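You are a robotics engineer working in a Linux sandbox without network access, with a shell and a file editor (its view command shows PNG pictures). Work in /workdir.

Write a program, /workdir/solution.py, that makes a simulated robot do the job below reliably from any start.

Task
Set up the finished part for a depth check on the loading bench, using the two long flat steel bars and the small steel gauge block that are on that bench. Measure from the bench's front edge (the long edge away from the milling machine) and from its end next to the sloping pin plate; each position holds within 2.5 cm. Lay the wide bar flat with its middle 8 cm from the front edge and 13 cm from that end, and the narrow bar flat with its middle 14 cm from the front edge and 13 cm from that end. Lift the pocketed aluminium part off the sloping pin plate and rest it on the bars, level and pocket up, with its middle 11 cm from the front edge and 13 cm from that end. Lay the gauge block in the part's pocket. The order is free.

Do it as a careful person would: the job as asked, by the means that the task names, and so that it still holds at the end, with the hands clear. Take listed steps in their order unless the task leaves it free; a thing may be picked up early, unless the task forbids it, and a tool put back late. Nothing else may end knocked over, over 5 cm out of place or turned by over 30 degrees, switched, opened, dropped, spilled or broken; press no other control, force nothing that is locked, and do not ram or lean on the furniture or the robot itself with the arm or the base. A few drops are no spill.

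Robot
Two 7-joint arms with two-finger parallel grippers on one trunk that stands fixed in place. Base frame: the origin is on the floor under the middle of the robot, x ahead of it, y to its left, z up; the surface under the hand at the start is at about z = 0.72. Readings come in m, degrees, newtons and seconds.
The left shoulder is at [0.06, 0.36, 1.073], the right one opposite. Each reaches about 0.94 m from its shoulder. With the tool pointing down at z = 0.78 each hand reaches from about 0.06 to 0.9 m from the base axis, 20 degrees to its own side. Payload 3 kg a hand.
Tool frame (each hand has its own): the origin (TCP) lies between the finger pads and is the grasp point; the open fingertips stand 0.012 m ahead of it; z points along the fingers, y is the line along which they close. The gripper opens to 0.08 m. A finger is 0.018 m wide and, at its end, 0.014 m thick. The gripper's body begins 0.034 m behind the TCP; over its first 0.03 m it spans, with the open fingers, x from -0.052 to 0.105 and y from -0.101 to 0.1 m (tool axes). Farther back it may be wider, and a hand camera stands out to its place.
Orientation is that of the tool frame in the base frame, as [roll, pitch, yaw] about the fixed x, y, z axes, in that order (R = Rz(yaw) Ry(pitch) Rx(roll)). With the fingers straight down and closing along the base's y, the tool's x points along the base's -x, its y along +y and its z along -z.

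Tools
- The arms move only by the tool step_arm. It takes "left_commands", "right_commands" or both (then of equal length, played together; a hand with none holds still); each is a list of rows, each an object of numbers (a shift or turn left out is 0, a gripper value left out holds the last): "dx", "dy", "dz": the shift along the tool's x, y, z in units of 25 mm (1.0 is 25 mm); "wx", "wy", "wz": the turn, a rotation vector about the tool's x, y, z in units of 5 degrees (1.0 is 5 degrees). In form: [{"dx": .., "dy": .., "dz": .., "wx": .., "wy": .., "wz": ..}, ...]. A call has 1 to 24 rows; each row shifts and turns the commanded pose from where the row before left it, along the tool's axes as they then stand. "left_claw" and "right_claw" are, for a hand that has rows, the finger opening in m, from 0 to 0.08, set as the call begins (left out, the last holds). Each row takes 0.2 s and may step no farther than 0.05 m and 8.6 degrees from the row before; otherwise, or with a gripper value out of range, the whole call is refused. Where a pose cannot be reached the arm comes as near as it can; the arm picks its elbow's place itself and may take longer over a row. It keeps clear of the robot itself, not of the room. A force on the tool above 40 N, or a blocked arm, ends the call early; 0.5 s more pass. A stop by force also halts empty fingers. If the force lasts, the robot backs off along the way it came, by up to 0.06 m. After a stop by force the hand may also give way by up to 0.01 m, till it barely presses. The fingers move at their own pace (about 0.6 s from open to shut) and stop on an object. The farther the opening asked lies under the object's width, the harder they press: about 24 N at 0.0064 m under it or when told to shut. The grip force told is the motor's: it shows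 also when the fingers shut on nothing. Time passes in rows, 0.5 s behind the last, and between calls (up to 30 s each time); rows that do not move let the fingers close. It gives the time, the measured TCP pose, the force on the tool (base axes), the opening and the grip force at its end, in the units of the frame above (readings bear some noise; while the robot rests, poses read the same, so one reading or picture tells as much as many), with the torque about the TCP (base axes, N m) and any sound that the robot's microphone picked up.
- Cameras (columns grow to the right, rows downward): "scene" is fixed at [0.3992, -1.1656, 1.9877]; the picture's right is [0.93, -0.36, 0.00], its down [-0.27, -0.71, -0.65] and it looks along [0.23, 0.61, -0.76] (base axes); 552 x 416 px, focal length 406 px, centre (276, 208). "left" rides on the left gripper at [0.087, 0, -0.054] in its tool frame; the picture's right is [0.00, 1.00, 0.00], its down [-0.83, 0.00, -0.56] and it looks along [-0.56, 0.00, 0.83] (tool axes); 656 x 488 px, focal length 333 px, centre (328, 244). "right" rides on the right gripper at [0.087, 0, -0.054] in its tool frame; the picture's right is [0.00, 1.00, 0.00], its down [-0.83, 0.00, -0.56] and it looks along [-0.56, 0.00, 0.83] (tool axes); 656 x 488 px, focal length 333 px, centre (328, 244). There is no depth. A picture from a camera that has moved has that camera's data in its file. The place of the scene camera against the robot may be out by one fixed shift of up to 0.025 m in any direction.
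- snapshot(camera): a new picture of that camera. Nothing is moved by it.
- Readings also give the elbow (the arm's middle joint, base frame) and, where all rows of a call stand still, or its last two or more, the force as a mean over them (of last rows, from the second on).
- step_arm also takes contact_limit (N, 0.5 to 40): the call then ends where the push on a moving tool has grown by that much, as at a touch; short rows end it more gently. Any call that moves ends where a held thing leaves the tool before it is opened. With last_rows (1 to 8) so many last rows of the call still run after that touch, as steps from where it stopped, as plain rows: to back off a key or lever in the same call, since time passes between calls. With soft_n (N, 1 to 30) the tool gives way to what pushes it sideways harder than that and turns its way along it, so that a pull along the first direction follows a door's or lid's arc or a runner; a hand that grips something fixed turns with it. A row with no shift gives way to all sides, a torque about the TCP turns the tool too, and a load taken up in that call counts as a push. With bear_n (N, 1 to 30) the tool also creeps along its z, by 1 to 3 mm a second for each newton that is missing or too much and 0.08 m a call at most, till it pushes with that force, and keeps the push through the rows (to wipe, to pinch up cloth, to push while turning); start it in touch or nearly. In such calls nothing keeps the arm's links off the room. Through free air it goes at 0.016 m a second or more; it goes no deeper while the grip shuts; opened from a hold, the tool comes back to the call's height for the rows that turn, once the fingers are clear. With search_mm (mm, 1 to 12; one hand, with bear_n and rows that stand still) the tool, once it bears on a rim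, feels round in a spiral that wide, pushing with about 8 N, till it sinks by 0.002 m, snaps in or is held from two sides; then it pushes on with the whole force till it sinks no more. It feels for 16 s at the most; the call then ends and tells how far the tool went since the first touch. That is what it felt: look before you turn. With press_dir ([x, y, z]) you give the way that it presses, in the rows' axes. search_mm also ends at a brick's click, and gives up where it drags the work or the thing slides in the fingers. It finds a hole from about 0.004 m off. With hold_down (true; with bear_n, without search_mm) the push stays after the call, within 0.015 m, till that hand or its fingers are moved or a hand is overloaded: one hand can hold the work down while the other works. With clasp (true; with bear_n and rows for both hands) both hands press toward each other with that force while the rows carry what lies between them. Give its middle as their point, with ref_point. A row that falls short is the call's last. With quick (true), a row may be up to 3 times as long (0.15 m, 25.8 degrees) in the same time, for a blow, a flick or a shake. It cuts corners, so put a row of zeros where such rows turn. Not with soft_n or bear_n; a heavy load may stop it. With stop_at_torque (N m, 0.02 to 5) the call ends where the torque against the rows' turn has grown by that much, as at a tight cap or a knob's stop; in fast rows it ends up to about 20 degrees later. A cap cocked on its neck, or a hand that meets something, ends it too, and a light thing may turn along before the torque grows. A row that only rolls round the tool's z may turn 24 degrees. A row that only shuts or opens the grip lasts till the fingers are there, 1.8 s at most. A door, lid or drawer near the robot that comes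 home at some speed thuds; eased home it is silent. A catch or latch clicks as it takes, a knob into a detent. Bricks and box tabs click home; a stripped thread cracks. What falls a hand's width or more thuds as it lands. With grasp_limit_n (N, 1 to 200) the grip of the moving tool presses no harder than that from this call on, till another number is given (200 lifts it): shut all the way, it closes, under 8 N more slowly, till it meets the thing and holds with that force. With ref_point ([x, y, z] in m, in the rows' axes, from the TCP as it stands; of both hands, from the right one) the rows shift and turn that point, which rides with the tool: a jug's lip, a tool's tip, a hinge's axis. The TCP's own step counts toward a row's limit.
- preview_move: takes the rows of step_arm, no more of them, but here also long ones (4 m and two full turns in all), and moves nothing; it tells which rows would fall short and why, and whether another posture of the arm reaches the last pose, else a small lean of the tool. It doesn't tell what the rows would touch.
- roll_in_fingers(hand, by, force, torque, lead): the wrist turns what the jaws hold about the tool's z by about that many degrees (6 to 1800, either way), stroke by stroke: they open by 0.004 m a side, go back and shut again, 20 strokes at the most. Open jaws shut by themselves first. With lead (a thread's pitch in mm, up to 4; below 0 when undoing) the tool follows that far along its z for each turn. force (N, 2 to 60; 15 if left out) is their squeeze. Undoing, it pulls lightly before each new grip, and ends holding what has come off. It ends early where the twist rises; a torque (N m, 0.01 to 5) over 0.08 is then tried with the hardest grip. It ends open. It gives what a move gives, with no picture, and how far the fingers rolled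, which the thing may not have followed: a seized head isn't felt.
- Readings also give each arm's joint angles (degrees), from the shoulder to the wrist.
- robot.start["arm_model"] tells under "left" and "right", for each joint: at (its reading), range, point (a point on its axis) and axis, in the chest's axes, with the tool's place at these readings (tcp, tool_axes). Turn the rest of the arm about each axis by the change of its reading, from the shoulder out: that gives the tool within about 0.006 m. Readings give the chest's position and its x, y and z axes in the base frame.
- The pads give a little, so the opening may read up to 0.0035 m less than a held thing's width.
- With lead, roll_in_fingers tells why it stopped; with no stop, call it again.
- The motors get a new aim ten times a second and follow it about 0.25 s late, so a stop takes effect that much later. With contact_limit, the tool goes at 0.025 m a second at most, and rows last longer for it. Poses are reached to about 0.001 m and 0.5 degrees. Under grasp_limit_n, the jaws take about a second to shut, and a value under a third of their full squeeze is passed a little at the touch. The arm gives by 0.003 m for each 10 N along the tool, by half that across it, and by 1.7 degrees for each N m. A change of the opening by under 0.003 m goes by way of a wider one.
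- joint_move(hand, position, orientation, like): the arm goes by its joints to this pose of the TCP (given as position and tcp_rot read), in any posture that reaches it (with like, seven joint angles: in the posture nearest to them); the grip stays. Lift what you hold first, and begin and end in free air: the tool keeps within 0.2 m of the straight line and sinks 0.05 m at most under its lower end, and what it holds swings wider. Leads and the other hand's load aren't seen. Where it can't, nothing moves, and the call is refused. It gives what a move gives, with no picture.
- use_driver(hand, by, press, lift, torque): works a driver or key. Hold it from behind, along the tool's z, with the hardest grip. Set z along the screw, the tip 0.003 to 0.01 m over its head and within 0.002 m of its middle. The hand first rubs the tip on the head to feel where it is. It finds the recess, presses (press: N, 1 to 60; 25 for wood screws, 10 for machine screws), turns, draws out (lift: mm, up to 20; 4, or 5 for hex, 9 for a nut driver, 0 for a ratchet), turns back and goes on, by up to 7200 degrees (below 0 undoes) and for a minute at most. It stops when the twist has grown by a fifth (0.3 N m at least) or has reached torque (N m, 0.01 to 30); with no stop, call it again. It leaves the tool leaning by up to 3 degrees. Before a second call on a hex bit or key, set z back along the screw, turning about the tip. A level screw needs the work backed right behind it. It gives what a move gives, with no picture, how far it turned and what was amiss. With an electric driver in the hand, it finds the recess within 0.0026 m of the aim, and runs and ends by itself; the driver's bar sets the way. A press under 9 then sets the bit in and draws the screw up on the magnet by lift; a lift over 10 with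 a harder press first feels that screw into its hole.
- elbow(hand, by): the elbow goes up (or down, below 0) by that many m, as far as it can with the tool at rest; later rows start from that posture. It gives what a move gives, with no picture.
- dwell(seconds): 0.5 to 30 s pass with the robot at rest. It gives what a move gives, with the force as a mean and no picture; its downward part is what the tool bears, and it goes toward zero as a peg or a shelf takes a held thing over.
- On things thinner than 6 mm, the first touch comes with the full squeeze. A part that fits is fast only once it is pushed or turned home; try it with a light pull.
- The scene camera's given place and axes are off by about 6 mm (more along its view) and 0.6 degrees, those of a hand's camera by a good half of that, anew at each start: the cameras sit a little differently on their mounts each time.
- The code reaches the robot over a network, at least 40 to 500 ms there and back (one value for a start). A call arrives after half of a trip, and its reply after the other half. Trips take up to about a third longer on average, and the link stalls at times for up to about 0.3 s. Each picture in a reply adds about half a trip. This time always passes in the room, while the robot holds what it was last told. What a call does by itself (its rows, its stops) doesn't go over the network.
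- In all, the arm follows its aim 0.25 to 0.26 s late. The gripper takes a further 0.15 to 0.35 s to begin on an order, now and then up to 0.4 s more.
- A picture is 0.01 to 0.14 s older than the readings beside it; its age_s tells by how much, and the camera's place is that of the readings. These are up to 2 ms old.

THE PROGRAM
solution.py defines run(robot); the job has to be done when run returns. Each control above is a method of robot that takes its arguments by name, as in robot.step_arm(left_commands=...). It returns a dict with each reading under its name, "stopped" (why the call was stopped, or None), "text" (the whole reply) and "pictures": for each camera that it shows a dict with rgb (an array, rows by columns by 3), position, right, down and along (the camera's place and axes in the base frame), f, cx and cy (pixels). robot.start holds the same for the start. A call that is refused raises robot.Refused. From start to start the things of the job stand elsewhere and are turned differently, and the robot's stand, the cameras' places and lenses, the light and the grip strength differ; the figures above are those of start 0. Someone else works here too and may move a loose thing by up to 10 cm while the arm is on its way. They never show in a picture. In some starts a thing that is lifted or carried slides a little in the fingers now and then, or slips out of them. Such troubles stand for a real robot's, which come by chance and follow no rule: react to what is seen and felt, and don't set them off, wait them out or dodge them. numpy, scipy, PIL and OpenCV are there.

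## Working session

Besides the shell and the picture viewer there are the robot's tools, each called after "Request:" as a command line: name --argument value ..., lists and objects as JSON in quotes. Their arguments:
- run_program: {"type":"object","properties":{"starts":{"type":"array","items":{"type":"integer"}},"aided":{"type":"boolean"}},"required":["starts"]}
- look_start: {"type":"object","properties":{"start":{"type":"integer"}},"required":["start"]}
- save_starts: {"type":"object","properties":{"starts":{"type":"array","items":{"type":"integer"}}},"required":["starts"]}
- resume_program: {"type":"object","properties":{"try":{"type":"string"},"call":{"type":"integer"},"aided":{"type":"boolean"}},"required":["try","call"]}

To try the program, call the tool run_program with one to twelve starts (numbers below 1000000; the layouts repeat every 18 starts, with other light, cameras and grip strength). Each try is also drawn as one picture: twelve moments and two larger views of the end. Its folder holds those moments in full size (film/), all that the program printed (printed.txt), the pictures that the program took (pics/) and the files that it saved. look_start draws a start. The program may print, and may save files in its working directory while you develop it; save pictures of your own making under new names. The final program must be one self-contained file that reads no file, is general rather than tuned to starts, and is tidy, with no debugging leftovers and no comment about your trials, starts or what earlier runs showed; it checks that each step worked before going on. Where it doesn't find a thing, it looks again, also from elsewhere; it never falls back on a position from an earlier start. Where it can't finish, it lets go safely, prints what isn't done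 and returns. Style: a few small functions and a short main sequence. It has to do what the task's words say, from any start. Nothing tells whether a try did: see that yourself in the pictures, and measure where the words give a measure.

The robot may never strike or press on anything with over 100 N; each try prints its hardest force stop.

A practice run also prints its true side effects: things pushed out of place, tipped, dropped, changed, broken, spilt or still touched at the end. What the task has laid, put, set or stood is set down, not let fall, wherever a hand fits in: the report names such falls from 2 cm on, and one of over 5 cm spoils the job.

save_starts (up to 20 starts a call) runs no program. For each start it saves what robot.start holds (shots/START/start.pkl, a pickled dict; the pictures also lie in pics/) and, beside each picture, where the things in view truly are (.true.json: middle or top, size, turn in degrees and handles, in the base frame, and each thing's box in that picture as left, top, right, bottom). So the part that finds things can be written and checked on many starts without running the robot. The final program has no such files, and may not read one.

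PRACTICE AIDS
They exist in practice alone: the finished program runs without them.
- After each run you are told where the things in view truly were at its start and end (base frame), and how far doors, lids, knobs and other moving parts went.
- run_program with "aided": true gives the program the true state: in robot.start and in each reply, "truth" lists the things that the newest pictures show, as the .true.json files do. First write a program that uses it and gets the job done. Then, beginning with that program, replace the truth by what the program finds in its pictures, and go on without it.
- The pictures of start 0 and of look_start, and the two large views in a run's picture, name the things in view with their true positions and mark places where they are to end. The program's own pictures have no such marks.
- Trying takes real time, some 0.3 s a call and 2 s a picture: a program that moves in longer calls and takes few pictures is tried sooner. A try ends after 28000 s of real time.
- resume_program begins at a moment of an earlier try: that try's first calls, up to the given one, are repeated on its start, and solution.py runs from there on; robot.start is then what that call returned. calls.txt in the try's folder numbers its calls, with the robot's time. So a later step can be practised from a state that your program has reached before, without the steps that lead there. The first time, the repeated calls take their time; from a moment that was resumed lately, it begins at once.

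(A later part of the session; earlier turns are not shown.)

```bash
cd /workdir; cat dev/p1_arm.py
```

```text
# ---------------------------------------------------------------- arms

class Arm:
    """One arm: its reach, its straight moves, its gripper and its camera."""

    def __init__(self, robot, side):
        self.robot, self.side, self.reply, self.holding = robot, side, robot.start, False
        outward = 1 if side == "left" else -1
        self.rest, self.mid_twist = frame(0.34, 0.66 * outward, 1.28, 30 * outward) @ DOWN, -45 * outward
        model = robot.start["arm_model"][side]
        self.shoulder, self.ranges = np.add(robot.start["chest position"], model["point"][0]), model["range"]
        shot, camera = robot.start["pictures"][side], np.eye(4)
        camera[:3] = np.transpose([shot[key] for key in ("right", "down", "along", "position")])
        self.mount, self.camera_shift = inv(self.pose) @ camera, self.calibrate(Picture(shot))

    def read(self, name):
        return self.reply[f"{self.side}_{name}"]

    @property
    def pose(self):
        return frame(*self.read("position"), *self.read("tcp_rot")[::-1])

    @property
    def cramped(self):
        """Whether the shoulder has turned over, the elbow is past its full stretch, or any joint is at its end."""
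        angles = self.read("joint angles")
        return abs(angles[2]) > 100 or angles[3] < 30 or abs(np.transpose(self.ranges) - angles).min() < 3

    def on_fingers(self, points):
        """Points given from a pad's face, in the tool's frame, for each of the two fingers."""
        return np.array([np.add(points, (0, self.read("opening") / 2, 0)) * (1, side, 1) for side in (-1, 1)])

    def calibrate(self, picture):
        """How far the camera sits from its given place, in the tool's axes, told by where it sees the fingers."""
        outline = np.vstack(self.on_fingers(FINGER_EDGES))
        fits = [picture.fit(outline, self.pose @ frame(*start), (0.004, 0.004, 0.004, 0.3, 0.3, 0.3))
                for start in product((-0.003, 0.003), repeat=3)]
        score, seen = max(fits, key=lambda fit: fit[0])
        print('  camera', self.side, round(score, 2), np.round(-(inv(self.pose) @ seen)[:3, 3], 4))  #DEV
        return -(inv(self.pose) @ seen)[:3, 3] if score > 0.35 else np.zeros(3)

    def posture(self, pose):
        """The stretch from shoulder to wrist, the arm's bearing, and the hand's twist and lean."""
        axis = pose[:3, 2]
        span = pose[:3, 3] - 0.207 * axis - self.shoulder
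        stretch = np.hypot(span @ axis, norm(span - (span @ axis) * axis) - 0.088)
        bearing = np.degrees(np.arctan2(span[1], span[0]))
        lean = np.array([axis[1], -axis[0], 0]) / np.sinc(np.arccos(min(1, -axis[2])) / np.pi)
        twist = wrap(heading(turned(pose, -lean) @ DOWN) - bearing - self.mid_twist)
        return stretch, bearing, twist, lean

    def reaches(self, pose):
        stretch, _, twist, _ = self.posture(pose)
        return 0.222 < stretch < 0.712 and abs(twist) < 165

    def leaned_into_reach(self, pose):
        bearing = np.radians(self.posture(pose)[1])
        outward = np.array([np.sin(bearing), -np.cos(bearing), 0])
        poses = (turned(pose, np.radians(angle) * outward) for angle in range(0, 24, 2))
        return next(filter(self.reaches, poses), pose)

    def rows(self, start, goal, step, turn):
        """Rows along the straight line, eased at both ends, turning the way that the wrist allows."""
        (_, bearing0, twist0, lean0), (_, bearing1, twist1, lean1) = self.posture(start), self.posture(goal)
        yaw = bearing1 + twist1 - bearing0 - twist0
        angle = abs(yaw) + np.degrees(norm(lean1 - lean0))
        count = int(1.5 * max(apart(start, goal) / step, angle / turn)) + 1
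        rows, last = [], start
        for t in np.linspace(0, 1, count + 1)[1:]:
            t = t * t * (3 - 2 * t)
            place = start[:3, 3] + t * (goal - start)[:3, 3]
            pose = frame(*place, self.mid_twist + bearing0 + twist0 + t * yaw) @ DOWN
            pose = turned(pose, lean0 + t * (lean1 - lean0))
            change, last = inv(last) @ pose, pose
            rows.append(row(change[:3, 3], Rotation.from_matrix(change[:3, :3]).as_rotvec(degrees=True)))
        return rows

    def path(self, poses, step, turn=8):
        return [each for leg in pairwise([self.pose, *poses]) for each in self.rows(*leg, step, turn)]

    def can_follow(self, poses):
        rows = self.path(poses, 0.4, 70)
        reply = self.robot.preview_move(**{f"{self.side}_commands": rows[:24]})
        if "fall short" in reply["text"]: print('   preview', self.side, len(rows), reply['text'][:170])  #DEV
        return "fall short" not in reply["text"]

    def play(self, rows, opening=None, **limits):
        """Runs the rows, and tells what stopped them, if anything."""
        if opening is not None:
            limits[f"{self.side}_claw"] = float(opening)
        for first in range(0, len(rows), 24):
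            self.reply = self.robot.step_arm(**{f"{self.side}_commands": rows[first:first + 24]}, **limits)
            log(self)  #DEV
            if self.reply["stopped"]:
                return self.reply["stopped"]
        return None

    def move(self, goal, opening=None, step=0.045, via=()):
        """Goes through free air, and makes sure that it has arrived, with its load if it has one."""
        for poses in ([*via, goal], [goal], [goal]):
            stop = self.play(self.path(poses, step), opening)
            if stop:
                raise Trouble(f"the {self.side} arm stopped: {stop}")
            if self.holding and self.read("opening") < 0.006:
                raise Trouble(f"the {self.side} hand lost its load")
            if apart(self.pose, goal) < 0.004:
                return
        raise Trouble(f"the {self.side} arm fell short")

    def unwind(self):
        """Goes to its rest by its joints, into a posture like the one that it began in."""
        orientation = Rotation.from_matrix(self.rest[:3, :3]).as_euler("xyz", degrees=True)
        self.reply = self.robot.joint_move(hand=self.side, position=self.rest[:3, 3].tolist(),
                                           orientation=orientation.tolist(),
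                                           like=list(self.robot.start[f"{self.side}_joint angles"]))
        print('  unwind'); log(self)  #DEV

    def feel(self, goal, beyond):
        """Goes straight to the goal, and slowly a little past it, till it touches; tells how far it stayed short."""
        distance, way = apart(self.pose, goal), (inv(self.pose) @ goal)[:3, 3]
        marks = [*np.arange(0, distance - 0.006, 0.004), *np.arange(distance - 0.006, distance + beyond, 0.0012)]
        self.play([row(way / distance * step) for step in np.diff(marks)], contact_limit=3)
        return (inv(self.pose) @ goal)[:3, 3] @ way / distance

    def grip(self, opening):
        self.play([{}] * 6, opening)
        return self.read("opening")

    def clamp(self):
        """Shuts the fingers, and gives way to the side that they draw the hand to; tells the width that they hold."""
        before = self.pose
        if self.play([{}] * 6, 0):
            raise Trouble(f"the {self.side} fingers caught on something fixed")
        self.play([row((0, (inv(before) @ self.pose)[1, 3], 0))])
        return self.read("opening")

    def look(self):
        reply = self.robot.snapshot(camera=self.side)
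        shot = reply["pictures"][self.side]
        shot["position"] = shot["position"] + self.pose[:3, :3] @ self.camera_shift
        keep(self, reply)  #DEV
        return Picture(shot, apply(self.pose, self.on_fingers(FINGER_HULL)))


def row(shift, turn=(0, 0, 0)):
    return dict(zip(("dx", "dy", "dz", "wx", "wy", "wz"), map(float, [*np.divide(shift, 0.025), *np.divide(turn, 5)])))


class Cell:
    """The two arms, the room that they move in, and what is known of the things."""

    def __init__(self, robot):
        self.arms, self.bench = [Arm(robot, "right"), Arm(robot, "left")], None
        self.last = {}            # where each thing was last seen or let go
        self.sure = set()         # things that nothing has disturbed since they were seen
        self.lost = {}            # where things left the hand unplanned; they must be set down anew
        self.failures = []        # grasps that failed
        self.missed = Counter()   # how many searches in a row have not found each thing

    @property
    def plate(self):
        return self.bench @ frame(z=PLATE_Z, pitch=-PLATE_SLOPE)

    def over_plate(self, pose):
        return self.bench is None or ((inv(self.bench) @ pose)[1:3, 3] > (-0.04, 0.15)).all()

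    def ground(self, pose):
        return self.plate if self.over_plate(pose) else self.bench

    def height(self, pose):
        return (inv(self.ground(pose)) @ pose)[2, 3]

    def admits(self, pose):
        """Whether the hand stays off the bench, the pin table, and the tall things at the back of each."""
        x, y, z = apply(inv(self.bench) @ pose, HAND).T
        over_pins = (z > PLATE_Z + 0.03 + x * np.tan(np.radians(PLATE_SLOPE))) & (x < 0.24)
        return np.where(y < 0.012, (z > 0.008) & (x < 0.59), over_pins).all()

    def route(self, arm, goal):
        """Waypoints to the goal, high enough for what lies between."""
        height = BENCH_Z + (0.41 if self.over_plate(arm.pose) or self.over_plate(goal) else 0.13)
        low_ends = (pose for pose in (arm.pose, goal) if pose[2, 3] < height)
        return [arm.leaned_into_reach(raised(pose, height - pose[2, 3])) for pose in low_ends] + [goal]

    def travel(self, arm, goal, opening=0.08):
        for pose in self.route(arm, goal):
            arm.move(pose, opening)

    def nearer_arm(self, pose):
        return self.arms[int(self.over_plate(pose))]

    def make_room(self, arm=None):
        """Takes the other arm to its rest. A cramped arm goes there too, and starts afresh."""
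        for each in self.arms:
            if each.cramped:
                for pose in self.route(each, each.rest)[:-1]:
                    each.play(each.path([pose], 0.045))
                each.unwind()
            elif each is not arm and apart(each.pose, each.rest) > 0.01:
                self.travel(each, each.rest)

    def view(self, target, distance, turn=0):
        """A picture of the target frame's origin, from as nearly above it as a hand can get."""
        def cost(option):
            arm, slant, facing = option
            return 30 * (arm is not self.nearer_arm(target)) + slant + abs(facing) / 3

        for arm, slant, facing in sorted(product(self.arms, range(15, 60, 8), (0, -30, 30, -60, 60)), key=cost):
            sight = frame(*target[:3, 3], heading(self.bench) + turn + facing, -slant)
            pose = sight @ frame(z=distance, pitch=-8) @ frame(yaw=90, roll=180) @ inv(arm.mount)
            if arm.reaches(pose) and self.admits(pose):
                self.make_room(arm)
                if arm.can_follow(self.route(arm, pose)):
                    print('  view', arm.side, slant, facing, np.round((inv(self.bench) @ target)[:3, 3], 3))  #DEV
                    self.travel(arm, pose)
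                    return arm.look()
        return None
```

```bash
cd /workdir; cat dev/p3_job.py
```

```text
# ---------------------------------------------------------------- finding

def measure_bench(cell):
    """The bench's frame from close by, or None."""
    TAG[0] = 'bench'  #DEV
    picture = cell.view(cell.bench @ frame(0.18, -0.2), 0.42)
    if not picture:
        return None
    score, seen = picture.fit(BENCH_OUTLINE, cell.bench, (0.008, 0.008, 0, 0, 0, 0.7))
    print('  bench', round(score, 2), miss('bench', seen))  #DEV
    return seen if score > 0.2 else None


def find_bench(cell):
    """Finds the bench from afar, then measures it."""
    arm = cell.arms[0]
    cell.make_room(arm)
    for pose in [arm.pose] + [frame(0.5, y, 1.25, yaw) @ DOWN for y, yaw in ((-0.1, 0), (-0.3, -30), (0.05, 30))]:
        arm.move(pose)
        cell.bench = bench_in(arm.look())
        if cell.bench is not None:
            cell.bench = measure_bench(cell)
        if cell.bench is not None:
            return
    raise Trouble("the bench was not found")


def gap(name, pose, other, other_pose):
    """The distance, seen from above, from one thing to the outline of another."""
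    points = apply(inv(pose) @ other_pose, dotted(OUTLINE[other], 12))
    return (abs(points[..., :2]) - np.divide(SIZE[name][:2], 2)).max(2).min()


def failures_near(cell, pose, radius):
    return [failure for failure in cell.failures if apart(failure, pose) < radius]


def covers(cell, name, pose):
    return name in cell.last and (abs((inv(cell.last[name]) @ pose)[:2, 3]) < np.divide(SIZE[name][:2], 2)).all()


def credit(cell, name, pose):
    """How much a sighting counts: more if it is at rest, near the thing's last place, and not yet tried in vain."""
    if not cell.over_plate(pose) and not -0.02 < (inv(cell.bench) @ pose)[0, 3] < 0.62:
        return 0
    support = cell.height(cell.last[PART]) - POCKET[2] if name == BLOCK and covers(cell, PART, pose) else 0
    floating = max(0, abs(cell.height(pose) - SIZE[name][2] - support) - 0.003) * (12 if name == BLOCK else 6)
    moved = norm((pose - cell.last[name])[:2, 3]) if name in cell.last else np.inf
    on_a_bar = any(covers(cell, bar, pose) for bar in cell.sure & {WIDE, NARROW} - {name})
    strayed = name in cell.lost and norm((pose - cell.lost[name])[:2, 3]) > 0.25
    doubts = min(3, len(failures_near(cell, pose, 0.05))) + on_a_bar + 2 * strayed
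    return (1 - floating) * (1 + 0.4 * np.exp(-moved / 0.05)) * 0.83 ** doubts


def sightings(cell, picture, name, support, half, count):
    """Whatever looks like the thing, lying on the support's plane."""
    for shape in (name, BLOCK_ON_EDGE) if name == BLOCK and name in cell.lost else (name,):
        for guess in picture.search(OUTLINE[shape], support @ frame(z=SIZE[shape][2]), half, count):
            score, pose = picture.fit(OUTLINE[shape], guess, SPREAD)
            if name == PART:
                tilted_score, tilted = picture.fit(OUTLINE[PART], guess, TILT_SPREAD)
                score, pose = (tilted_score, tilted) if tilted_score > score + 0.04 else (score, pose)
            match = score * credit(cell, name, pose)
            looks = 0.8 if name == PART else picture.stands_out(SIZE[shape], pose, cell.bench)
            yield Sighting(match * looks, match, pose)


def guesses(cell, name):
    """Where to look closely: where the thing was last, then wherever wider views show its like."""
    if name in cell.last:
        yield cell.last[name], 0
    lookouts = [(cell.bench @ frame(x, y), distance) for x, y, distance in
                ((0.22, -0.38, 0.55), (0.35, -0.3, 0.4), (0.3, -0.65, 0.42), (0.1, -0.25, 0.42))]
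    if name == PART:
        lookouts[:3] = (cell.plate @ frame(-0.1, 0.2), 0.4), lookouts[0], (cell.plate @ frame(0.05, 0.2), 0.35)
    for (target, distance), turn in zip(lookouts, (0, 0, -30, 30)):
        TAG[0] = 'survey ' + name  #DEV
        picture = cell.view(target, distance)
        if picture:
            found = sightings(cell, picture, name, target, (0.55 * distance, 0.75 * distance), 20)
            first, *others = sorted(found, key=lambda sighting: -sighting.rating)
            print('  survey', name, [(round(r, 2), miss(name, p)) for r, _, p in [first] + others[:2]])  #DEV
            yield first.pose, turn
            yield from [(s.pose, turn) for s in others if s.rating > FAINT and apart(s.pose, first.pose) > 0.1][:1]
    if name in cell.last:
        yield from ((cell.last[name], turn) for turn in (-50, 50))


def inspect(cell, name, guess, turn):
    """Rating, pose and picture of the best sighting in a close view of the guess."""
    ground = cell.ground(guess)
    x, y, _ = (inv(ground) @ guess)[:3, 3]
    TAG[0] = 'inspect ' + name  #DEV
    picture = cell.view(ground @ frame(x, y if cell.over_plate(guess) else min(y, -0.13), 0.01), 0.25, turn)
    if not picture:
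        return 0, None, None
    found = [sighting for level in LEVELS
             for sighting in sightings(cell, picture, name, ground @ frame(x, y, level), (0.12, 0.12), 3)]
    best = max(found, key=lambda sighting: sighting.rating)
    pose = max((s for s in found if apart(s.pose, best.pose) < 0.03), key=lambda sighting: sighting.match).pose
    print('  inspect', name, round(best.rating, 2), miss(name, pose), [(round(r, 2), miss(name, p)) for r, _, p in sorted(found, key=lambda s: -s[0]) if apart(p, pose) > 0.03][:1])  #DEV
    sunk, sight = max(0, SIZE[name][2] - cell.height(pose)), np.array(picture.shot["along"])
    return best.rating, frame(*sight * sunk / (sight @ ground[:3, 2])) @ pose, picture


def find(cell, name):
    """Looks until the thing shows clearly, and notes its pose; gives the close picture of it, or None."""
    best = FAINT, None, None
    for guess, turn in guesses(cell, name):
        best = max(best, inspect(cell, name, guess, turn), key=lambda sighting: sighting[0])
        if best[0] > CLEAR:
            break
    _, pose, picture = best
    if picture:
        cell.last[name] = pose
        cell.sure.add(name)
    cell.missed[name] = 0 if picture else cell.missed[name] + 1
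    return picture


def where(cell, name):
    return cell.last[name] if name in cell.sure or find(cell, name) else None


# ---------------------------------------------------------------- grasping

def footings(name, fallen):
    """Cost, place of the fingertips in the thing's frame, and width, for each way to hold it."""
    length, width, height = SIZE[name]
    if name == BLOCK:   # only the grip across its width tells whether it lies flat
        return ([(0, frame(z=-height, yaw=yaw), width) for yaw in (0, 180)]
                + [(60 if fallen else 10, frame(z=-height, yaw=yaw), length) for yaw in (90, 270)])
    if name == PART:
        return [(600 * abs(x), frame(x, side * (width - WALL) / 2, -POCKET[2], yaw), WALL)
                for x, side, yaw in product((0, -0.015, 0.015), (-1, 1), (0, 180))]
    return [(300 * abs(x), frame(x, 0, -height, yaw), width)
            for x, yaw in product((0, -0.02, 0.02, -0.04, 0.04), (0, 180))]


def tool_at(foot, lean, roll, opening):
    """The tool's pose with its lowest fingertip corner on the foot's level."""
    lean_rad, roll_rad = np.radians([lean, roll])
    rise = 0.012 * np.cos(lean_rad) + 0.009 * abs(np.sin(lean_rad)) + (opening / 2 + 0.014) * abs(np.sin(roll_rad))
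    return foot @ frame(z=rise) @ DOWN @ frame(pitch=lean, roll=roll)


def clutter(cell, picture, points):
    """How much edge the picture shows at these points, leaving out the mat's own."""
    off_mat_edge = abs(apply(inv(cell.bench), points)[..., 0] - MAT_CORNER[0]) > 0.005
    return norm(picture.sample(picture.edges[1.5], points), axis=2) * off_mat_edge


def crowding(cell, picture, foot, width):
    """The clutter, beyond the picture's grain, under the more crowded of the two fingers."""
    offsets = np.arange(0.006, PLAY / 2 + 0.017, 0.002) + width / 2
    points = apply(foot, [list(product(np.linspace(-0.012, 0.012, 7), side * offsets, [0.004])) for side in (-1, 1)])
    return max(0, clutter(cell, picture, points).mean(1).max() - 0.07)


def best_tool(cell, arm, feet, lean, opening):
    """Cost and pose of the best hand position that the arm reaches over any of the (cost, foot) pairs."""
    def strain(pose):
        stretch, _, twist, _ = arm.posture(pose)
        failed = sum(8 + 8 * (failure[:3, 0] @ pose[:3, 0] > 0.9) for failure in failures_near(cell, pose, 0.012))
        return 150 * max(0, stretch - 0.68, 0.27 - stretch) + abs(twist) / 40 + failed

    options = [(cost + 2.5 * abs(roll), tool_at(foot, lean, roll, opening))
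               for cost, foot in feet for roll in (0, -4, 4, -7, 7)]
    options = [(cost + strain(pose), pose) for cost, pose in options if arm.reaches(pose) and cell.admits(pose)]
    return min(options, key=lambda option: option[0], default=(np.inf, None))


def grasps(cell, picture, name, goal):
    """The ways to take the thing and to put it at the goal, the most upright and least crowded first."""
    found = []
    for cost, foot, width in footings(name, name in cell.lost):
        nudges = [(0, 0)] + {PART: [], BLOCK: [(0, -15), (0, 15)]}.get(name, [(-0.004, 0), (0.004, 0)])
        picks = [(1000 * abs(y) + abs(yaw), cell.last[name] @ foot @ frame(y=y, yaw=yaw)) for y, yaw in nudges]
        picks = [(extra + 300 * crowding(cell, picture, place, width), place) for extra, place in picks]
        along_pocket = 90 - heading(foot) if name == BLOCK else 0
        puts = [(0, goal @ frame(yaw=along_pocket + yaw) @ foot) for yaw in (0, 180)]
        for arm, lean in product(cell.arms, LEANS[:3] if name == PART else LEANS):
            pick_cost, pick = best_tool(cell, arm, picks, lean, width + PLAY)
            for put_cost, put in (best_tool(cell, arm, [place], lean, width) for place in puts if pick is not None):
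                if put is not None:
                    turn = abs(arm.posture(pick)[2] - arm.posture(put)[2])
                    farther = arm is not cell.nearer_arm(cell.last[name])
                    total = cost + pick_cost + put_cost + abs(lean) + turn / 20 + 8 * farther
                    found.append(Grasp(total, arm, pick, put, width))
    return sorted(found, key=lambda grasp: grasp.cost)


def approach(cell, grasp):
    return frame(*CARRY * cell.ground(grasp.pick)[:3, 2]) @ grasp.pick


def carrying_way(cell, name, grasp, goal):
    """Waypoints from just over the thing to just over its goal, low, and over the bench's free front strip."""
    start, arm = cell.last[name], grasp.arm
    lifted = raised(grasp.pick, CARRY)
    arrival = raised(grasp.put, BENCH_Z + CARRY + SIZE[name][2] - goal[2, 3])
    if cell.over_plate(start):
        hold = inv(start) @ grasp.pick
        yaw = heading(inv(cell.bench) @ grasp.put @ inv(hold))
        between = [cell.plate @ frame(*spot, CARRY + SIZE[name][2], yaw) @ hold
                   for spot in ((0.07, 0.12), (0.11, -0.13))]
    else:
        x, y, z = (inv(cell.bench) @ lifted)[:3, 3]
        lifted[:3, 3] = apply(cell.bench, (max(x, 0.07), y, z))
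        between = [arrival.copy()]
        between[0][:3, 3] = apply(cell.bench, (np.clip(x, 0.12, 0.19), min(y, -0.13), z))
    return [lifted, *map(arm.leaned_into_reach, between), arrival]


def choose_grasp(cell, picture, name, goal):
    for grasp in grasps(cell, picture, name, goal)[:30]:
        cell.make_room(grasp.arm)
        way = carrying_way(cell, name, grasp, goal)
        print('  grasp', round(grasp.cost, 1), grasp.arm.side, grasp.width, np.round((inv(cell.last[name]) @ grasp.pick)[:3, 3], 3), np.round(np.degrees(grasp.arm.posture(grasp.pick)[3])), [round(float(grasp.arm.posture(p)[k]), 3) for p in (grasp.pick, grasp.put) for k in (0, 2)])  #DEV
        if grasp.arm.can_follow(cell.route(grasp.arm, approach(cell, grasp)) + [grasp.pick] + way + [grasp.put]):
            return grasp, way
    return None, None


def topple(arm, height):
    """Tips over what stands on its edge between the fingers: one finger bears on its rim and draws it over."""
    thickness = arm.read("opening")
    inset = (arm.grip(thickness + PLAY) - thickness) / 2 + 0.002
    over = raised(arm.pose, height + 0.002)
    arm.move(over)
    arm.move(over @ frame(y=-inset))
    arm.play([{}] * 5 + [row((0, height / 14, 0))] * 12, bear_n=5)


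def slide(cell, arm, on_top, shift):
    """Sets the shut fingertips on a thing's top and, if they find it at its height, slides it."""
    cell.travel(arm, raised(on_top, CARRY), 0)
    if abs(arm.feel(on_top, 0.008)) < 0.006:
        arm.move(raised(arm.pose, -0.0015))
        arm.move(frame(*shift) @ arm.pose, step=0.005)
    arm.move(raised(arm.pose, CARRY))


def slide_clear(cell, arm, picture, name):
    """Slides a crowded thing toward the side where there is most room."""
    pose, half = cell.last[name], np.divide(SIZE[name], 2)
    area = np.mgrid[-1:1:40j, -1:1:40j, 0:1].T[0] * (half + (0.012, 0.028, 0))

    def cost(shift):
        x, y, _ = apply(inv(cell.bench) @ pose, shift)
        beside = (abs(area + shift) > half + 0.005).any(2)
        return (clutter(cell, picture, apply(pose, area + shift)) * beside).mean() + (x < 0.045 or y > -0.1)

    shift = min((frame(yaw=yaw)[:3, 0] * 0.035 for yaw in range(0, 360, 45)), key=cost)
    print('  slide', np.round(pose[:3, :3] @ shift, 3))  #DEV
    on_top = frame(*apply(pose, shift / 4) - apply(arm.pose, (0, 0, 0.012))) @ arm.pose
    slide(cell, arm, on_top, pose[:3, :3] @ shift)


def slide_nearer(cell, name):
    """Slides a thing that no hand can grip toward the bench's free front strip."""
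    top = cell.last[name] @ frame(z=-POCKET[2] if name == PART else 0)
    x, y, _ = (inv(cell.bench) @ top)[:3, 3]
    shift = cell.bench[:3, :3] @ (0.12 - x, np.clip(y, -0.6, -0.25) - y, 0)
    feet = [(0, top @ frame(yaw=yaw)) for yaw in range(0, 360, 30)]
    for lean, arm in product(LEANS, cell.arms):
        _, on_top = best_tool(cell, arm, feet, lean, 0)
        if on_top is not None:
            cell.make_room(arm)
            if arm.can_follow(cell.route(arm, raised(on_top, CARRY)) + [on_top]):
                print('  nearer', arm.side, lean, np.round(shift, 3))  #DEV
                slide(cell, arm, on_top, shift * min(1, 0.06 / norm(shift)))
                return


def may_slide(cell, name):
    """Whether the thing lies on the bench, and not in the part's pocket."""
    return not cell.over_plate(cell.last[name]) and (name == PART or not covers(cell, PART, cell.last[name]))


def take(cell, picture, name, grasp):
    """Looks once more, feels its way down beside the thing, and makes sure of the width that it holds."""
    arm, pose = grasp.arm, cell.last[name]
    retries = len(failures_near(cell, pose, 0.06))
    cell.failures.append(grasp.pick)
    cell.travel(arm, approach(cell, grasp), grasp.width + PLAY)
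    TAG[0] = 'near ' + name  #DEV
    score, seen = arm.look().fit(OUTLINE[name], pose, LOOSE_SPREAD)
    print('  near', round(score, 2), round(apart(seen, pose), 3), miss(name, pose))  #DEV
    if score < 0.23 - 0.06 * retries or apart(seen, pose) > 0.02 * (1 + retries):
        raise Trouble(f"the {name} has moved")
    across, underside = grasp.pick[:3, 1], cell.height(pose) - SIZE[name][2]
    centring = frame(*across * (across @ (seen - pose)[:3, 3]) * 0.6)
    arm.move(centring @ approach(cell, grasp))
    short = arm.feel(centring @ grasp.pick, min(0.004 + underside, 0.014))
    print('  short', round(short, 4))  #DEV
    if short > 0.004 + 0.001 * retries:
        if retries and name != PART and may_slide(cell, name):
            slide_clear(cell, arm, picture, name)
        raise Trouble(f"something is in the fingers' way at the {name}")
    at_edge = name != PART and (inv(cell.bench) @ pose)[0, 3] < 0.04   # a finger may hang over it
    arm.move(raised(arm.pose, 0.0025 if at_edge else 0.001))
    opening = arm.clamp()
    if name != PART and abs(opening - SIZE[name][2]) < 0.002:
        topple(arm, SIZE[name][1])
        raise Trouble(f"the {name} stood on its edge")
    if abs(opening - grasp.width) > 0.0025:
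        raise Trouble(f"the fingers missed the {name}")
    arm.holding = True


def lay(cell, name, grasp, above):
    """Sets the load down by touch; the block is tried a little aside if it meets the pocket's rim."""
    arm = grasp.arm
    for aside in (0, 0.006, -0.006, 0) if name == BLOCK else (0,):
        shift = frame(*aside * cell.bench[:3, 0])
        arm.move(shift @ above)
        short = arm.feel(shift @ grasp.put, 0.012)
        print('  short', round(short, 4))  #DEV
        if arm.grip(0) < 0.006:
            raise Trouble(f"the {name} slipped out")
        if short < 0.007:
            break
    arm.holding = False
    arm.grip(grasp.width + 0.008)
    arm.move(raised(arm.pose, CARRY))
    if short < -0.007 or (short > 0.007 and name in (WIDE, NARROW)):
        raise Trouble(f"the {name} did not come to rest at its goal's height")


def transfer(cell, name, goal):
    print('TRANSFER', name, np.round((inv(cell.bench) @ goal)[:3, 3], 3))  #DEV
    picture = find(cell, name)
    if not picture:
        raise Trouble(f"the {name} was not found")
    grasp, way = choose_grasp(cell, picture, name, goal)
    cell.sure.discard(name)
    if not grasp:
        cell.failures.append(cell.last[name])
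        if may_slide(cell, name):
            slide_nearer(cell, name)
        raise Trouble(f"no hand reached the {name} and its goal")
    take(cell, picture, name, grasp)
    try:
        for pose in way[:-2]:
            grasp.arm.move(pose, step=0.025)
        grasp.arm.move(way[-1], step=0.045 if cell.over_plate(grasp.pick) else 0.025, via=way[-2:-1])
        lay(cell, name, grasp, way[-1])
    except Trouble:
        cell.last[name] = cell.lost[name] = grasp.arm.pose @ inv(grasp.pick) @ cell.last[name]
        cell.sure.clear()
        raise
    cell.last[name] = goal
    cell.sure = {other for other in cell.sure if apart(cell.last[other], goal) > 0.1}
    cell.lost.pop(name, None)
    cell.failures.clear()


def let_go(cell):
    """Sets down whatever a hand still holds, and lifts the hand clear."""
    for arm in cell.arms:
        if arm.holding and arm.grip(0) > 0.006:
            arm.feel(raised(arm.pose, 0.012 - cell.height(arm.pose)), 0)
        arm.holding = False
        if arm.read("grasp_force") > 3:
            arm.grip(min(arm.read("opening") + 0.008, 0.08))
        if cell.bench is not None and cell.height(arm.pose) < 0.1:
            arm.play(arm.path([arm.leaned_into_reach(raised(arm.pose, 0.06))], 0.02))


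# ---------------------------------------------------------------- the job

def goal_of(cell, name):
    height = SIZE[WIDE][2] + (SIZE[PART][2] if name in (PART, BLOCK) else 0)
    if name == BLOCK:
        x, y, _ = cell.last[PART][:3, 3]
        return frame(x, y, BENCH_Z + height - POCKET[2] + SIZE[BLOCK][2], heading(cell.last[PART]))
    return cell.bench @ frame(FROM_FRONT[name], -FROM_END, height, 90)


def at_goal(cell, name):
    """Whether the thing was at its goal when it was last looked for."""
    if name not in cell.last or cell.missed[name] or (name == BLOCK and PART not in cell.last):
        return False
    error = inv(goal_of(cell, name)) @ cell.last[name]
    if name == BLOCK:
        inside = (abs(apply(error, OUTLINE[BLOCK])[..., :2]) < np.divide(POCKET[:2], 2) + 0.004).all()
        return inside and (name not in cell.lost or len(failures_near(cell, cell.last[name], 0.03)) > 2)
    return (name not in cell.lost and abs(error[:3, 3]).max() < 0.011
            and abs(wrap(heading(error), 180)) < 8 and error[2, 2] > np.cos(np.radians(4)))


def in_place(cell, name):
    return where(cell, name) is not None and at_goal(cell, name)


def in_the_way(cell, other, name):
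    """Whether another thing lies where this one, or the fingers beside it, have to go."""
    return (where(cell, other) is not None and not in_place(cell, other)
            and gap(name, goal_of(cell, name), other, cell.last[other]) < 0.028)


def free_spot(cell, name):
    """The nearest roomy place on the front strip, off the set-up's place."""
    spots = [cell.bench @ frame(x, -y, SIZE[name][2], 90)
             for y, x in product(np.arange(0.36, 0.75, 0.04), (0.125, 0.08, 0.17))]
    others = [(other, pose) for other, pose in cell.last.items() if other != name]
    return max(spots, key=lambda spot: min([0.05] + [gap(name, spot, *other) for other in others]))


def next_move(cell):
    """The thing to move next and its goal, or None when all is in place."""
    if in_place(cell, PART):
        return None if in_place(cell, BLOCK) else (BLOCK, goal_of(cell, BLOCK))
    if in_the_way(cell, PART, WIDE) or in_the_way(cell, PART, NARROW):
        return PART, free_spot(cell, PART)
    name = next(name for name in (WIDE, NARROW, PART) if name == PART or not in_place(cell, name))
    for other in (NARROW, BLOCK):
        if other != name and in_the_way(cell, other, name):
            return other, free_spot(cell, other)
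    return name, goal_of(cell, name)


def run(robot):
    cell = Cell(robot)
    for _ in range(32):
        try:
            if cell.bench is None:
                find_bench(cell)
            move = next_move(cell)
            if move is None or cell.missed[move[0]] > 4:
                break
            transfer(cell, *move)
        except (Trouble, robot.Refused) as trouble:
            print(f"Trouble: {trouble}")
            let_go(cell)
    try:
        cell.make_room()
    except (Trouble, robot.Refused) as trouble:
        print(f"Trouble: {trouble}")
    undone = [name for name in (WIDE, NARROW, PART, BLOCK) if not at_goal(cell, name)]
    print(f"Not done; not in place: {', '.join(undone)}." if undone else "Done: the set-up is in place.")
```

```bash
cd /workdir; cat dev/p2_see.py; cat dev/devlog.py
```

```text
# ---------------------------------------------------------------- seeing

def rectangle(length, width, corner=0.0):
    """The straight sides of a rectangle, each as its two ends."""
    x, y = length / 2, width / 2
    return ([((corner - x, side, 0), (x - corner, side, 0)) for side in (-y, y)]
            + [((side, corner - y, 0), (side, y - corner, 0)) for side in (-x, x)])


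def dotted(sides, count):
    return np.linspace(*np.transpose(sides, (1, 0, 2)), count, axis=1)


OUTLINE = {name: rectangle(*size[:2], 0.001) for name, size in SIZE.items()}
OUTLINE[PART] = rectangle(*SIZE[PART][:2], 0.012) + rectangle(*POCKET[:2], 0.008)
MAT_OUTLINE = np.add([((0, 0, 0), (0, -0.05, 0)), ((0, 0, 0), (0, -0.5, 0)), ((0, 0, 0), (0.35, 0, 0))], MAT_CORNER)
BENCH_OUTLINE = [((0, 0, 0), (0, -0.5, 0)), ((0, 0, 0), (MAT_CORNER[0], 0, 0)), *MAT_OUTLINE]


def edges(shades):
    """Sharp edges without the soft shadows, as complex numbers: size up to 1, angle twice the edge's."""
    fine, coarse = (np.tensordot((-1, 1j), np.gradient(cv2.GaussianBlur(shades, (0, 0), blur), axis=(0, 1)), 1)
                    for blur in (0.8, 2.5))
    direction = np.exp(1j * np.angle(fine))
    sharp = np.maximum(abs(fine) - np.maximum((coarse / direction).real, 0), 0)
    field = ((direction * sharp) ** 2).sum(2)
    return field / (cv2.dilate(abs(field), np.ones((3, 3))) + GRAIN ** 2)


def soften(field, blur):
    return cv2.GaussianBlur(np.dstack([field.real, field.imag]).astype(np.float32), (0, 0), blur)


def agreement(scores, weights):
    """One score from those of an outline's sides (first axis), led by the weaker ones."""
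    return np.average(np.sqrt(np.maximum(scores, 0) + 0.005), 0, weights + 1e-9) ** 2


class Picture:
    """A picture from a hand's camera, and what can be measured in it."""

    def __init__(self, shot, hidden=()):
        self.shot, colours = shot, np.log(shot["rgb"] + np.float32(50))
        self.shades = np.dstack([colours.mean(2), 2 * (colours[..., 0] - colours[..., 2])])
        self.smooth, self.cast = cv2.GaussianBlur(self.shades, (0, 0), 1), np.median(self.shades[..., 1])
        self.unhidden = np.ones(colours.shape[:2], np.float32)
        for body in hidden:
            cv2.fillConvexPoly(self.unhidden, cv2.convexHull(self.pixels(body).astype(np.int32)), 0)
        field = self.unhidden * edges(self.shades)
        self.edges = {blur: soften(field, blur) for blur in (6, 3, 1.5, 0.7)}

    def pixels(self, points):
        rays = points - self.shot["position"]
        scale = self.shot["f"] / np.maximum(rays @ self.shot["along"], 1e-3)
        return np.stack([rays @ self.shot["right"] * scale + self.shot["cx"] - 0.5,
                         rays @ self.shot["down"] * scale + self.shot["cy"] - 0.5], -1).astype(np.float32)

    def sample(self, image, points):
        return cv2.remap(image, self.pixels(points), None, cv2.INTER_LINEAR)

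    def pixel_size(self, pose):
        return norm(pose[:3, 3] - self.shot["position"]) / self.shot["f"]

    def search(self, outline, plane, half, count, pitch=0.001):
        """The likeliest poses of an outline that lies in a plane, within half = (x, y) of its origin."""
        pitch, reach = max(pitch, 0.8 * self.pixel_size(plane)), norm(outline, axis=2).max()
        x, y = np.add(half, reach)
        grid = np.mgrid[-x:x:pitch, -y:y:pitch, 0:1].transpose(1, 2, 3, 0)[:, :, 0]
        valid = cv2.erode(self.sample(self.unhidden, apply(plane, grid)), np.ones((7, 7))) > 0.99
        shades = cv2.GaussianBlur(self.shades, (0, 0), 0.4 * pitch / self.pixel_size(plane))
        field = soften(valid * -edges(self.sample(shades, apply(plane, grid))).conj(), 1)
        rim = int(reach / pitch) + 1
        grid = grid[rim:-rim, rim:-rim]
        rows, columns = grid.shape[:2]
        best, best_yaw = np.zeros((2, rows, columns))
        for yaw in np.arange(-90, 90, np.degrees(2 * pitch / reach)):
            sides = apply(frame(yaw=yaw), dotted(outline, 8))
            spans = (sides[:, -1] - sides[:, 0]) @ (1, 1j, 0)
            scores = []
            for side, turn in zip(np.rint(sides / pitch).astype(int) + rim, (spans / abs(spans)) ** 2):
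                aligned = field @ np.float32([turn.real, turn.imag])
                scores.append(sum(aligned[i:i + rows, j:j + columns] for i, j, _ in side) / len(side))
            score = agreement(scores, np.sqrt(abs(spans)))
            best_yaw[score > best] = yaw
            best = np.maximum(best, score)
        best *= best == ndimage.maximum_filter(best, 7)
        peaks = zip(*np.unravel_index(np.argsort(-best, None)[:count], best.shape))
        return [plane @ frame(*grid[peak], best_yaw[peak]) for peak in peaks]

    def fit(self, outline, pose, spread):
        """Lays an outline on the edges. spread: how far off x, y, z (m) and the turns (degrees) may be."""
        points = dotted(outline, 12)
        spans = points[:, -1:] - points[:, :1]
        pairs = np.stack([points, points + 0.01 * spans]).reshape(-1, 3)
        seen = self.sample(self.unhidden, apply(pose, points)) > 0.99
        weights = np.sqrt(norm(spans[:, 0], axis=1)) * seen.mean(1)

        def scores(tries, blur):
            turns = Rotation.from_rotvec(tries[:, 3:], degrees=True).as_matrix()
            here, ahead = np.split(apply(pose, pairs @ turns.transpose(0, 2, 1) + tries[:, None, :3]), 2, axis=1)
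            direction = np.exp(2j * np.angle((self.pixels(ahead) - self.pixels(here)) @ (1, 1j)))
            match = (self.sample(self.edges[blur], here) @ (1, 1j) / direction).real.reshape(-1, *seen.shape)
            return agreement(((match * seen).sum(2) / np.maximum(seen.sum(1), 1)).T, weights)

        random, mean, scatter = np.random.default_rng(0), np.zeros(6), np.eye(6)
        coarsest = max(1.5, spread[0] / self.pixel_size(pose) / 2)
        for blur in np.repeat([blur for blur in self.edges if blur <= coarsest], 5):
            tries = mean + random.normal(size=(250, len(scatter))) @ scatter
            merit = scores(tries * spread, blur) - 0.0015 * ((tries * np.sign(spread)) ** 2).sum(1)
            elite = tries[np.argsort(-merit)[:30]]
            scatter, mean = (elite - mean) / np.sqrt(len(elite)), elite.mean(0)
        change = mean * spread
        score = scores(change[None], 0.7)[0] * min(1, seen.mean() / 0.4)
        return score, pose @ turned(frame(*change[:3]), np.radians(change[3:]))

    def stands_out(self, size, pose, bench):
        """High for a grey top face that differs from the ground, where that is even on all four sides."""
        length, width, height = size
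        inside = np.vstack([dotted(rectangle(k * length, k * width), 12) for k in (0.3, 0.6, 0.85)])

        def like_ground(margin):
            around = dotted(rectangle(length + 2 * margin, width + 2 * margin, margin), 12) - (0, 0, height)
            points = apply(pose, np.vstack([inside, around]))
            shades = self.sample(self.smooth, points)
            zones = np.digitize(apply(inv(bench), points)[..., 0], (0, MAT_CORNER[0]))
            for zone in np.unique(zones[-4:]):
                shades[zones == zone] -= np.median(shades[-4:][zones[-4:] == zone], 0)
            return (1 / (1 + (shades ** 2).sum(2) / 0.07 ** 2)).mean(1)

        near, far = like_ground(0.009), like_ground(0.017)
        hue = np.median(self.sample(self.smooth, apply(pose, inside))[..., 1]) - self.cast
        contrast = (1 - far[:-4].mean()) * np.sqrt(np.maximum(near, far)[-4:].prod())
        return (0.25 + contrast) ** 0.6 / (1 + (hue / 0.4) ** 4)


def bench_in(picture):
    """The bench's frame, told by its two edges and by the dark mat's corner, or None."""
    def rated(guess):
        score, pose = picture.fit(BENCH_OUTLINE, guess, (0.006, 0.006, 0, 0, 0, 1))
        on_mat, beside = (picture.sample(picture.shades[..., 0], apply(pose, dotted(MAT_OUTLINE, 20) + shift))
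                          for shift in ((0.01, -0.01, 0), (-0.005, 0.005, 0)))
        return score + np.median(beside - on_mat, axis=1).min(), pose

    corners = picture.search(MAT_OUTLINE - MAT_CORNER, frame(0.7, 0, BENCH_Z), (0.5, 0.6), 12, 0.004)
    score, pose = max((rated(corner @ inv(frame(*MAT_CORNER))) for corner in corners), key=lambda r: r[0])
    print('   bench', round(score, 2))  #DEV
    return pose if score > 0.63 else None


import pickle
import builtins
import time
def print(*a):
    with open('log.txt', 'a') as f: builtins.print(*[str(x).replace('np.float64', '').replace('np.float32', '') for x in a], file=f)
    if str(a[0]).startswith(('Trouble', 'Not done')): builtins.print(str(a[0]).replace('Trouble: ', '')[:70], '...', str(a[0])[-22:] if len(str(a[0])) > 80 else '')
TAG = ['']
COUNT = [0]
TRUTH = {}
def tt(things):
    T = {}
    for t in things or []:
        n = t['name']
        if n == 'steel parallel': n = 'wide bar' if t['size'][1] > 0.02 else 'narrow bar'
        T[{'loading bench top': 'bench', 'milled part': 'part'}.get(n, n)] = t
    return T
def miss(name, pose):
    if pose is None: return None
    if name not in TRUTH: return '@%.3f %.3f %.3f y%.0f t%.0f' % (*pose[:3, 3], heading(pose), np.degrees(np.arccos(min(1, pose[2, 2]))))
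    t = TRUTH[name]
    if name == 'bench':
        b = frame(*t['top'], t['yaw'] + 90) @ frame(-0.35, 0.6); e = inv(b @ frame(0.11, -0.13)) @ pose @ frame(0.11, -0.13)
        return 'e%.0f %.0f y%.1f' % (*e[:2, 3] * 1000, heading(e))
    e = (pose @ frame(z=-SIZE[name][2] / 2))[:3, 3] - t['centre']
    return 'e%.0f %.0f %.0f y%.0f t%.0f/%.0f' % (*e * 1000, wrap(heading(pose) - t['yaw'] - (90 if name == BLOCK else 0), 180), np.degrees(np.arccos(min(1, pose[2, 2]))), t['tilt'])
def log(arm):
    r = arm.reply
    extra = [l for l in r['text'].split('\n') if not l.startswith(('left', 'right', 'chest', 'time_s', 'stopped'))]
    print('     ', r['time_s'], arm.side[0], arm.read('position'), 'F', arm.read('contact_force'), 'o', arm.read('opening'), arm.read('grasp_force'),
          [round(j) for j in arm.read('joint angles')], (r['stopped'] or '')[:200 if 'after the stop' in (r['stopped'] or '') else 60], [e for e in extra if 'so far' not in e] or '')
def keep(arm, shot):
    COUNT[0] += 1
    picture = dict(shot['pictures'][arm.side], tool=arm.pose, opening=arm.read('opening'))
    TRUTH.update(tt(shot.get('truth')))
    d = {k: v for k, v in picture.items() if k != 'rgb'}
    d['png'] = cv2.imencode('.png', picture['rgb'])[1]
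    pickle.dump({'pic': d, 'truth': shot.get('truth'), 'tag': TAG[0], 'side': arm.side}, open('k%03d.pkl' % COUNT[0], 'wb'))
    print('    picture', COUNT[0], TAG[0], 'cpu', round(time.process_time()))
```

```bash
cd /workdir; cat dev/lg.sh; ls runs | tail -30; ls runs | grep 027
```

```text
#!/bin/bash
# lg.sh run : summary log ; A=1 all lines
if [ -n "$A" ]; then grep -v picture runs/$1/log.txt; else grep -v '^     \|picture\|  view' runs/$1/log.txt; fi | sed "s/[']//g" | cut -c1-${W:-150}
022_start116
022_start117
022_start2001
022_start3002
022_start4003
022_start5004
022_start6005
023_start1000
023_start104
023_start105
023_start111
023_start114
023_start115
023_start117
023_start2001
023_start4003
023_start6005
024_start4003
025_start4003
026_start4003
027_start100
027_start104
027_start115
027_start122
027_start128
027_start133
027_start136
027_start140
027_start146
027_start4003
027_start100
027_start104
027_start115
027_start122
027_start128
027_start133
027_start136
027_start140
027_start146
027_start4003
```

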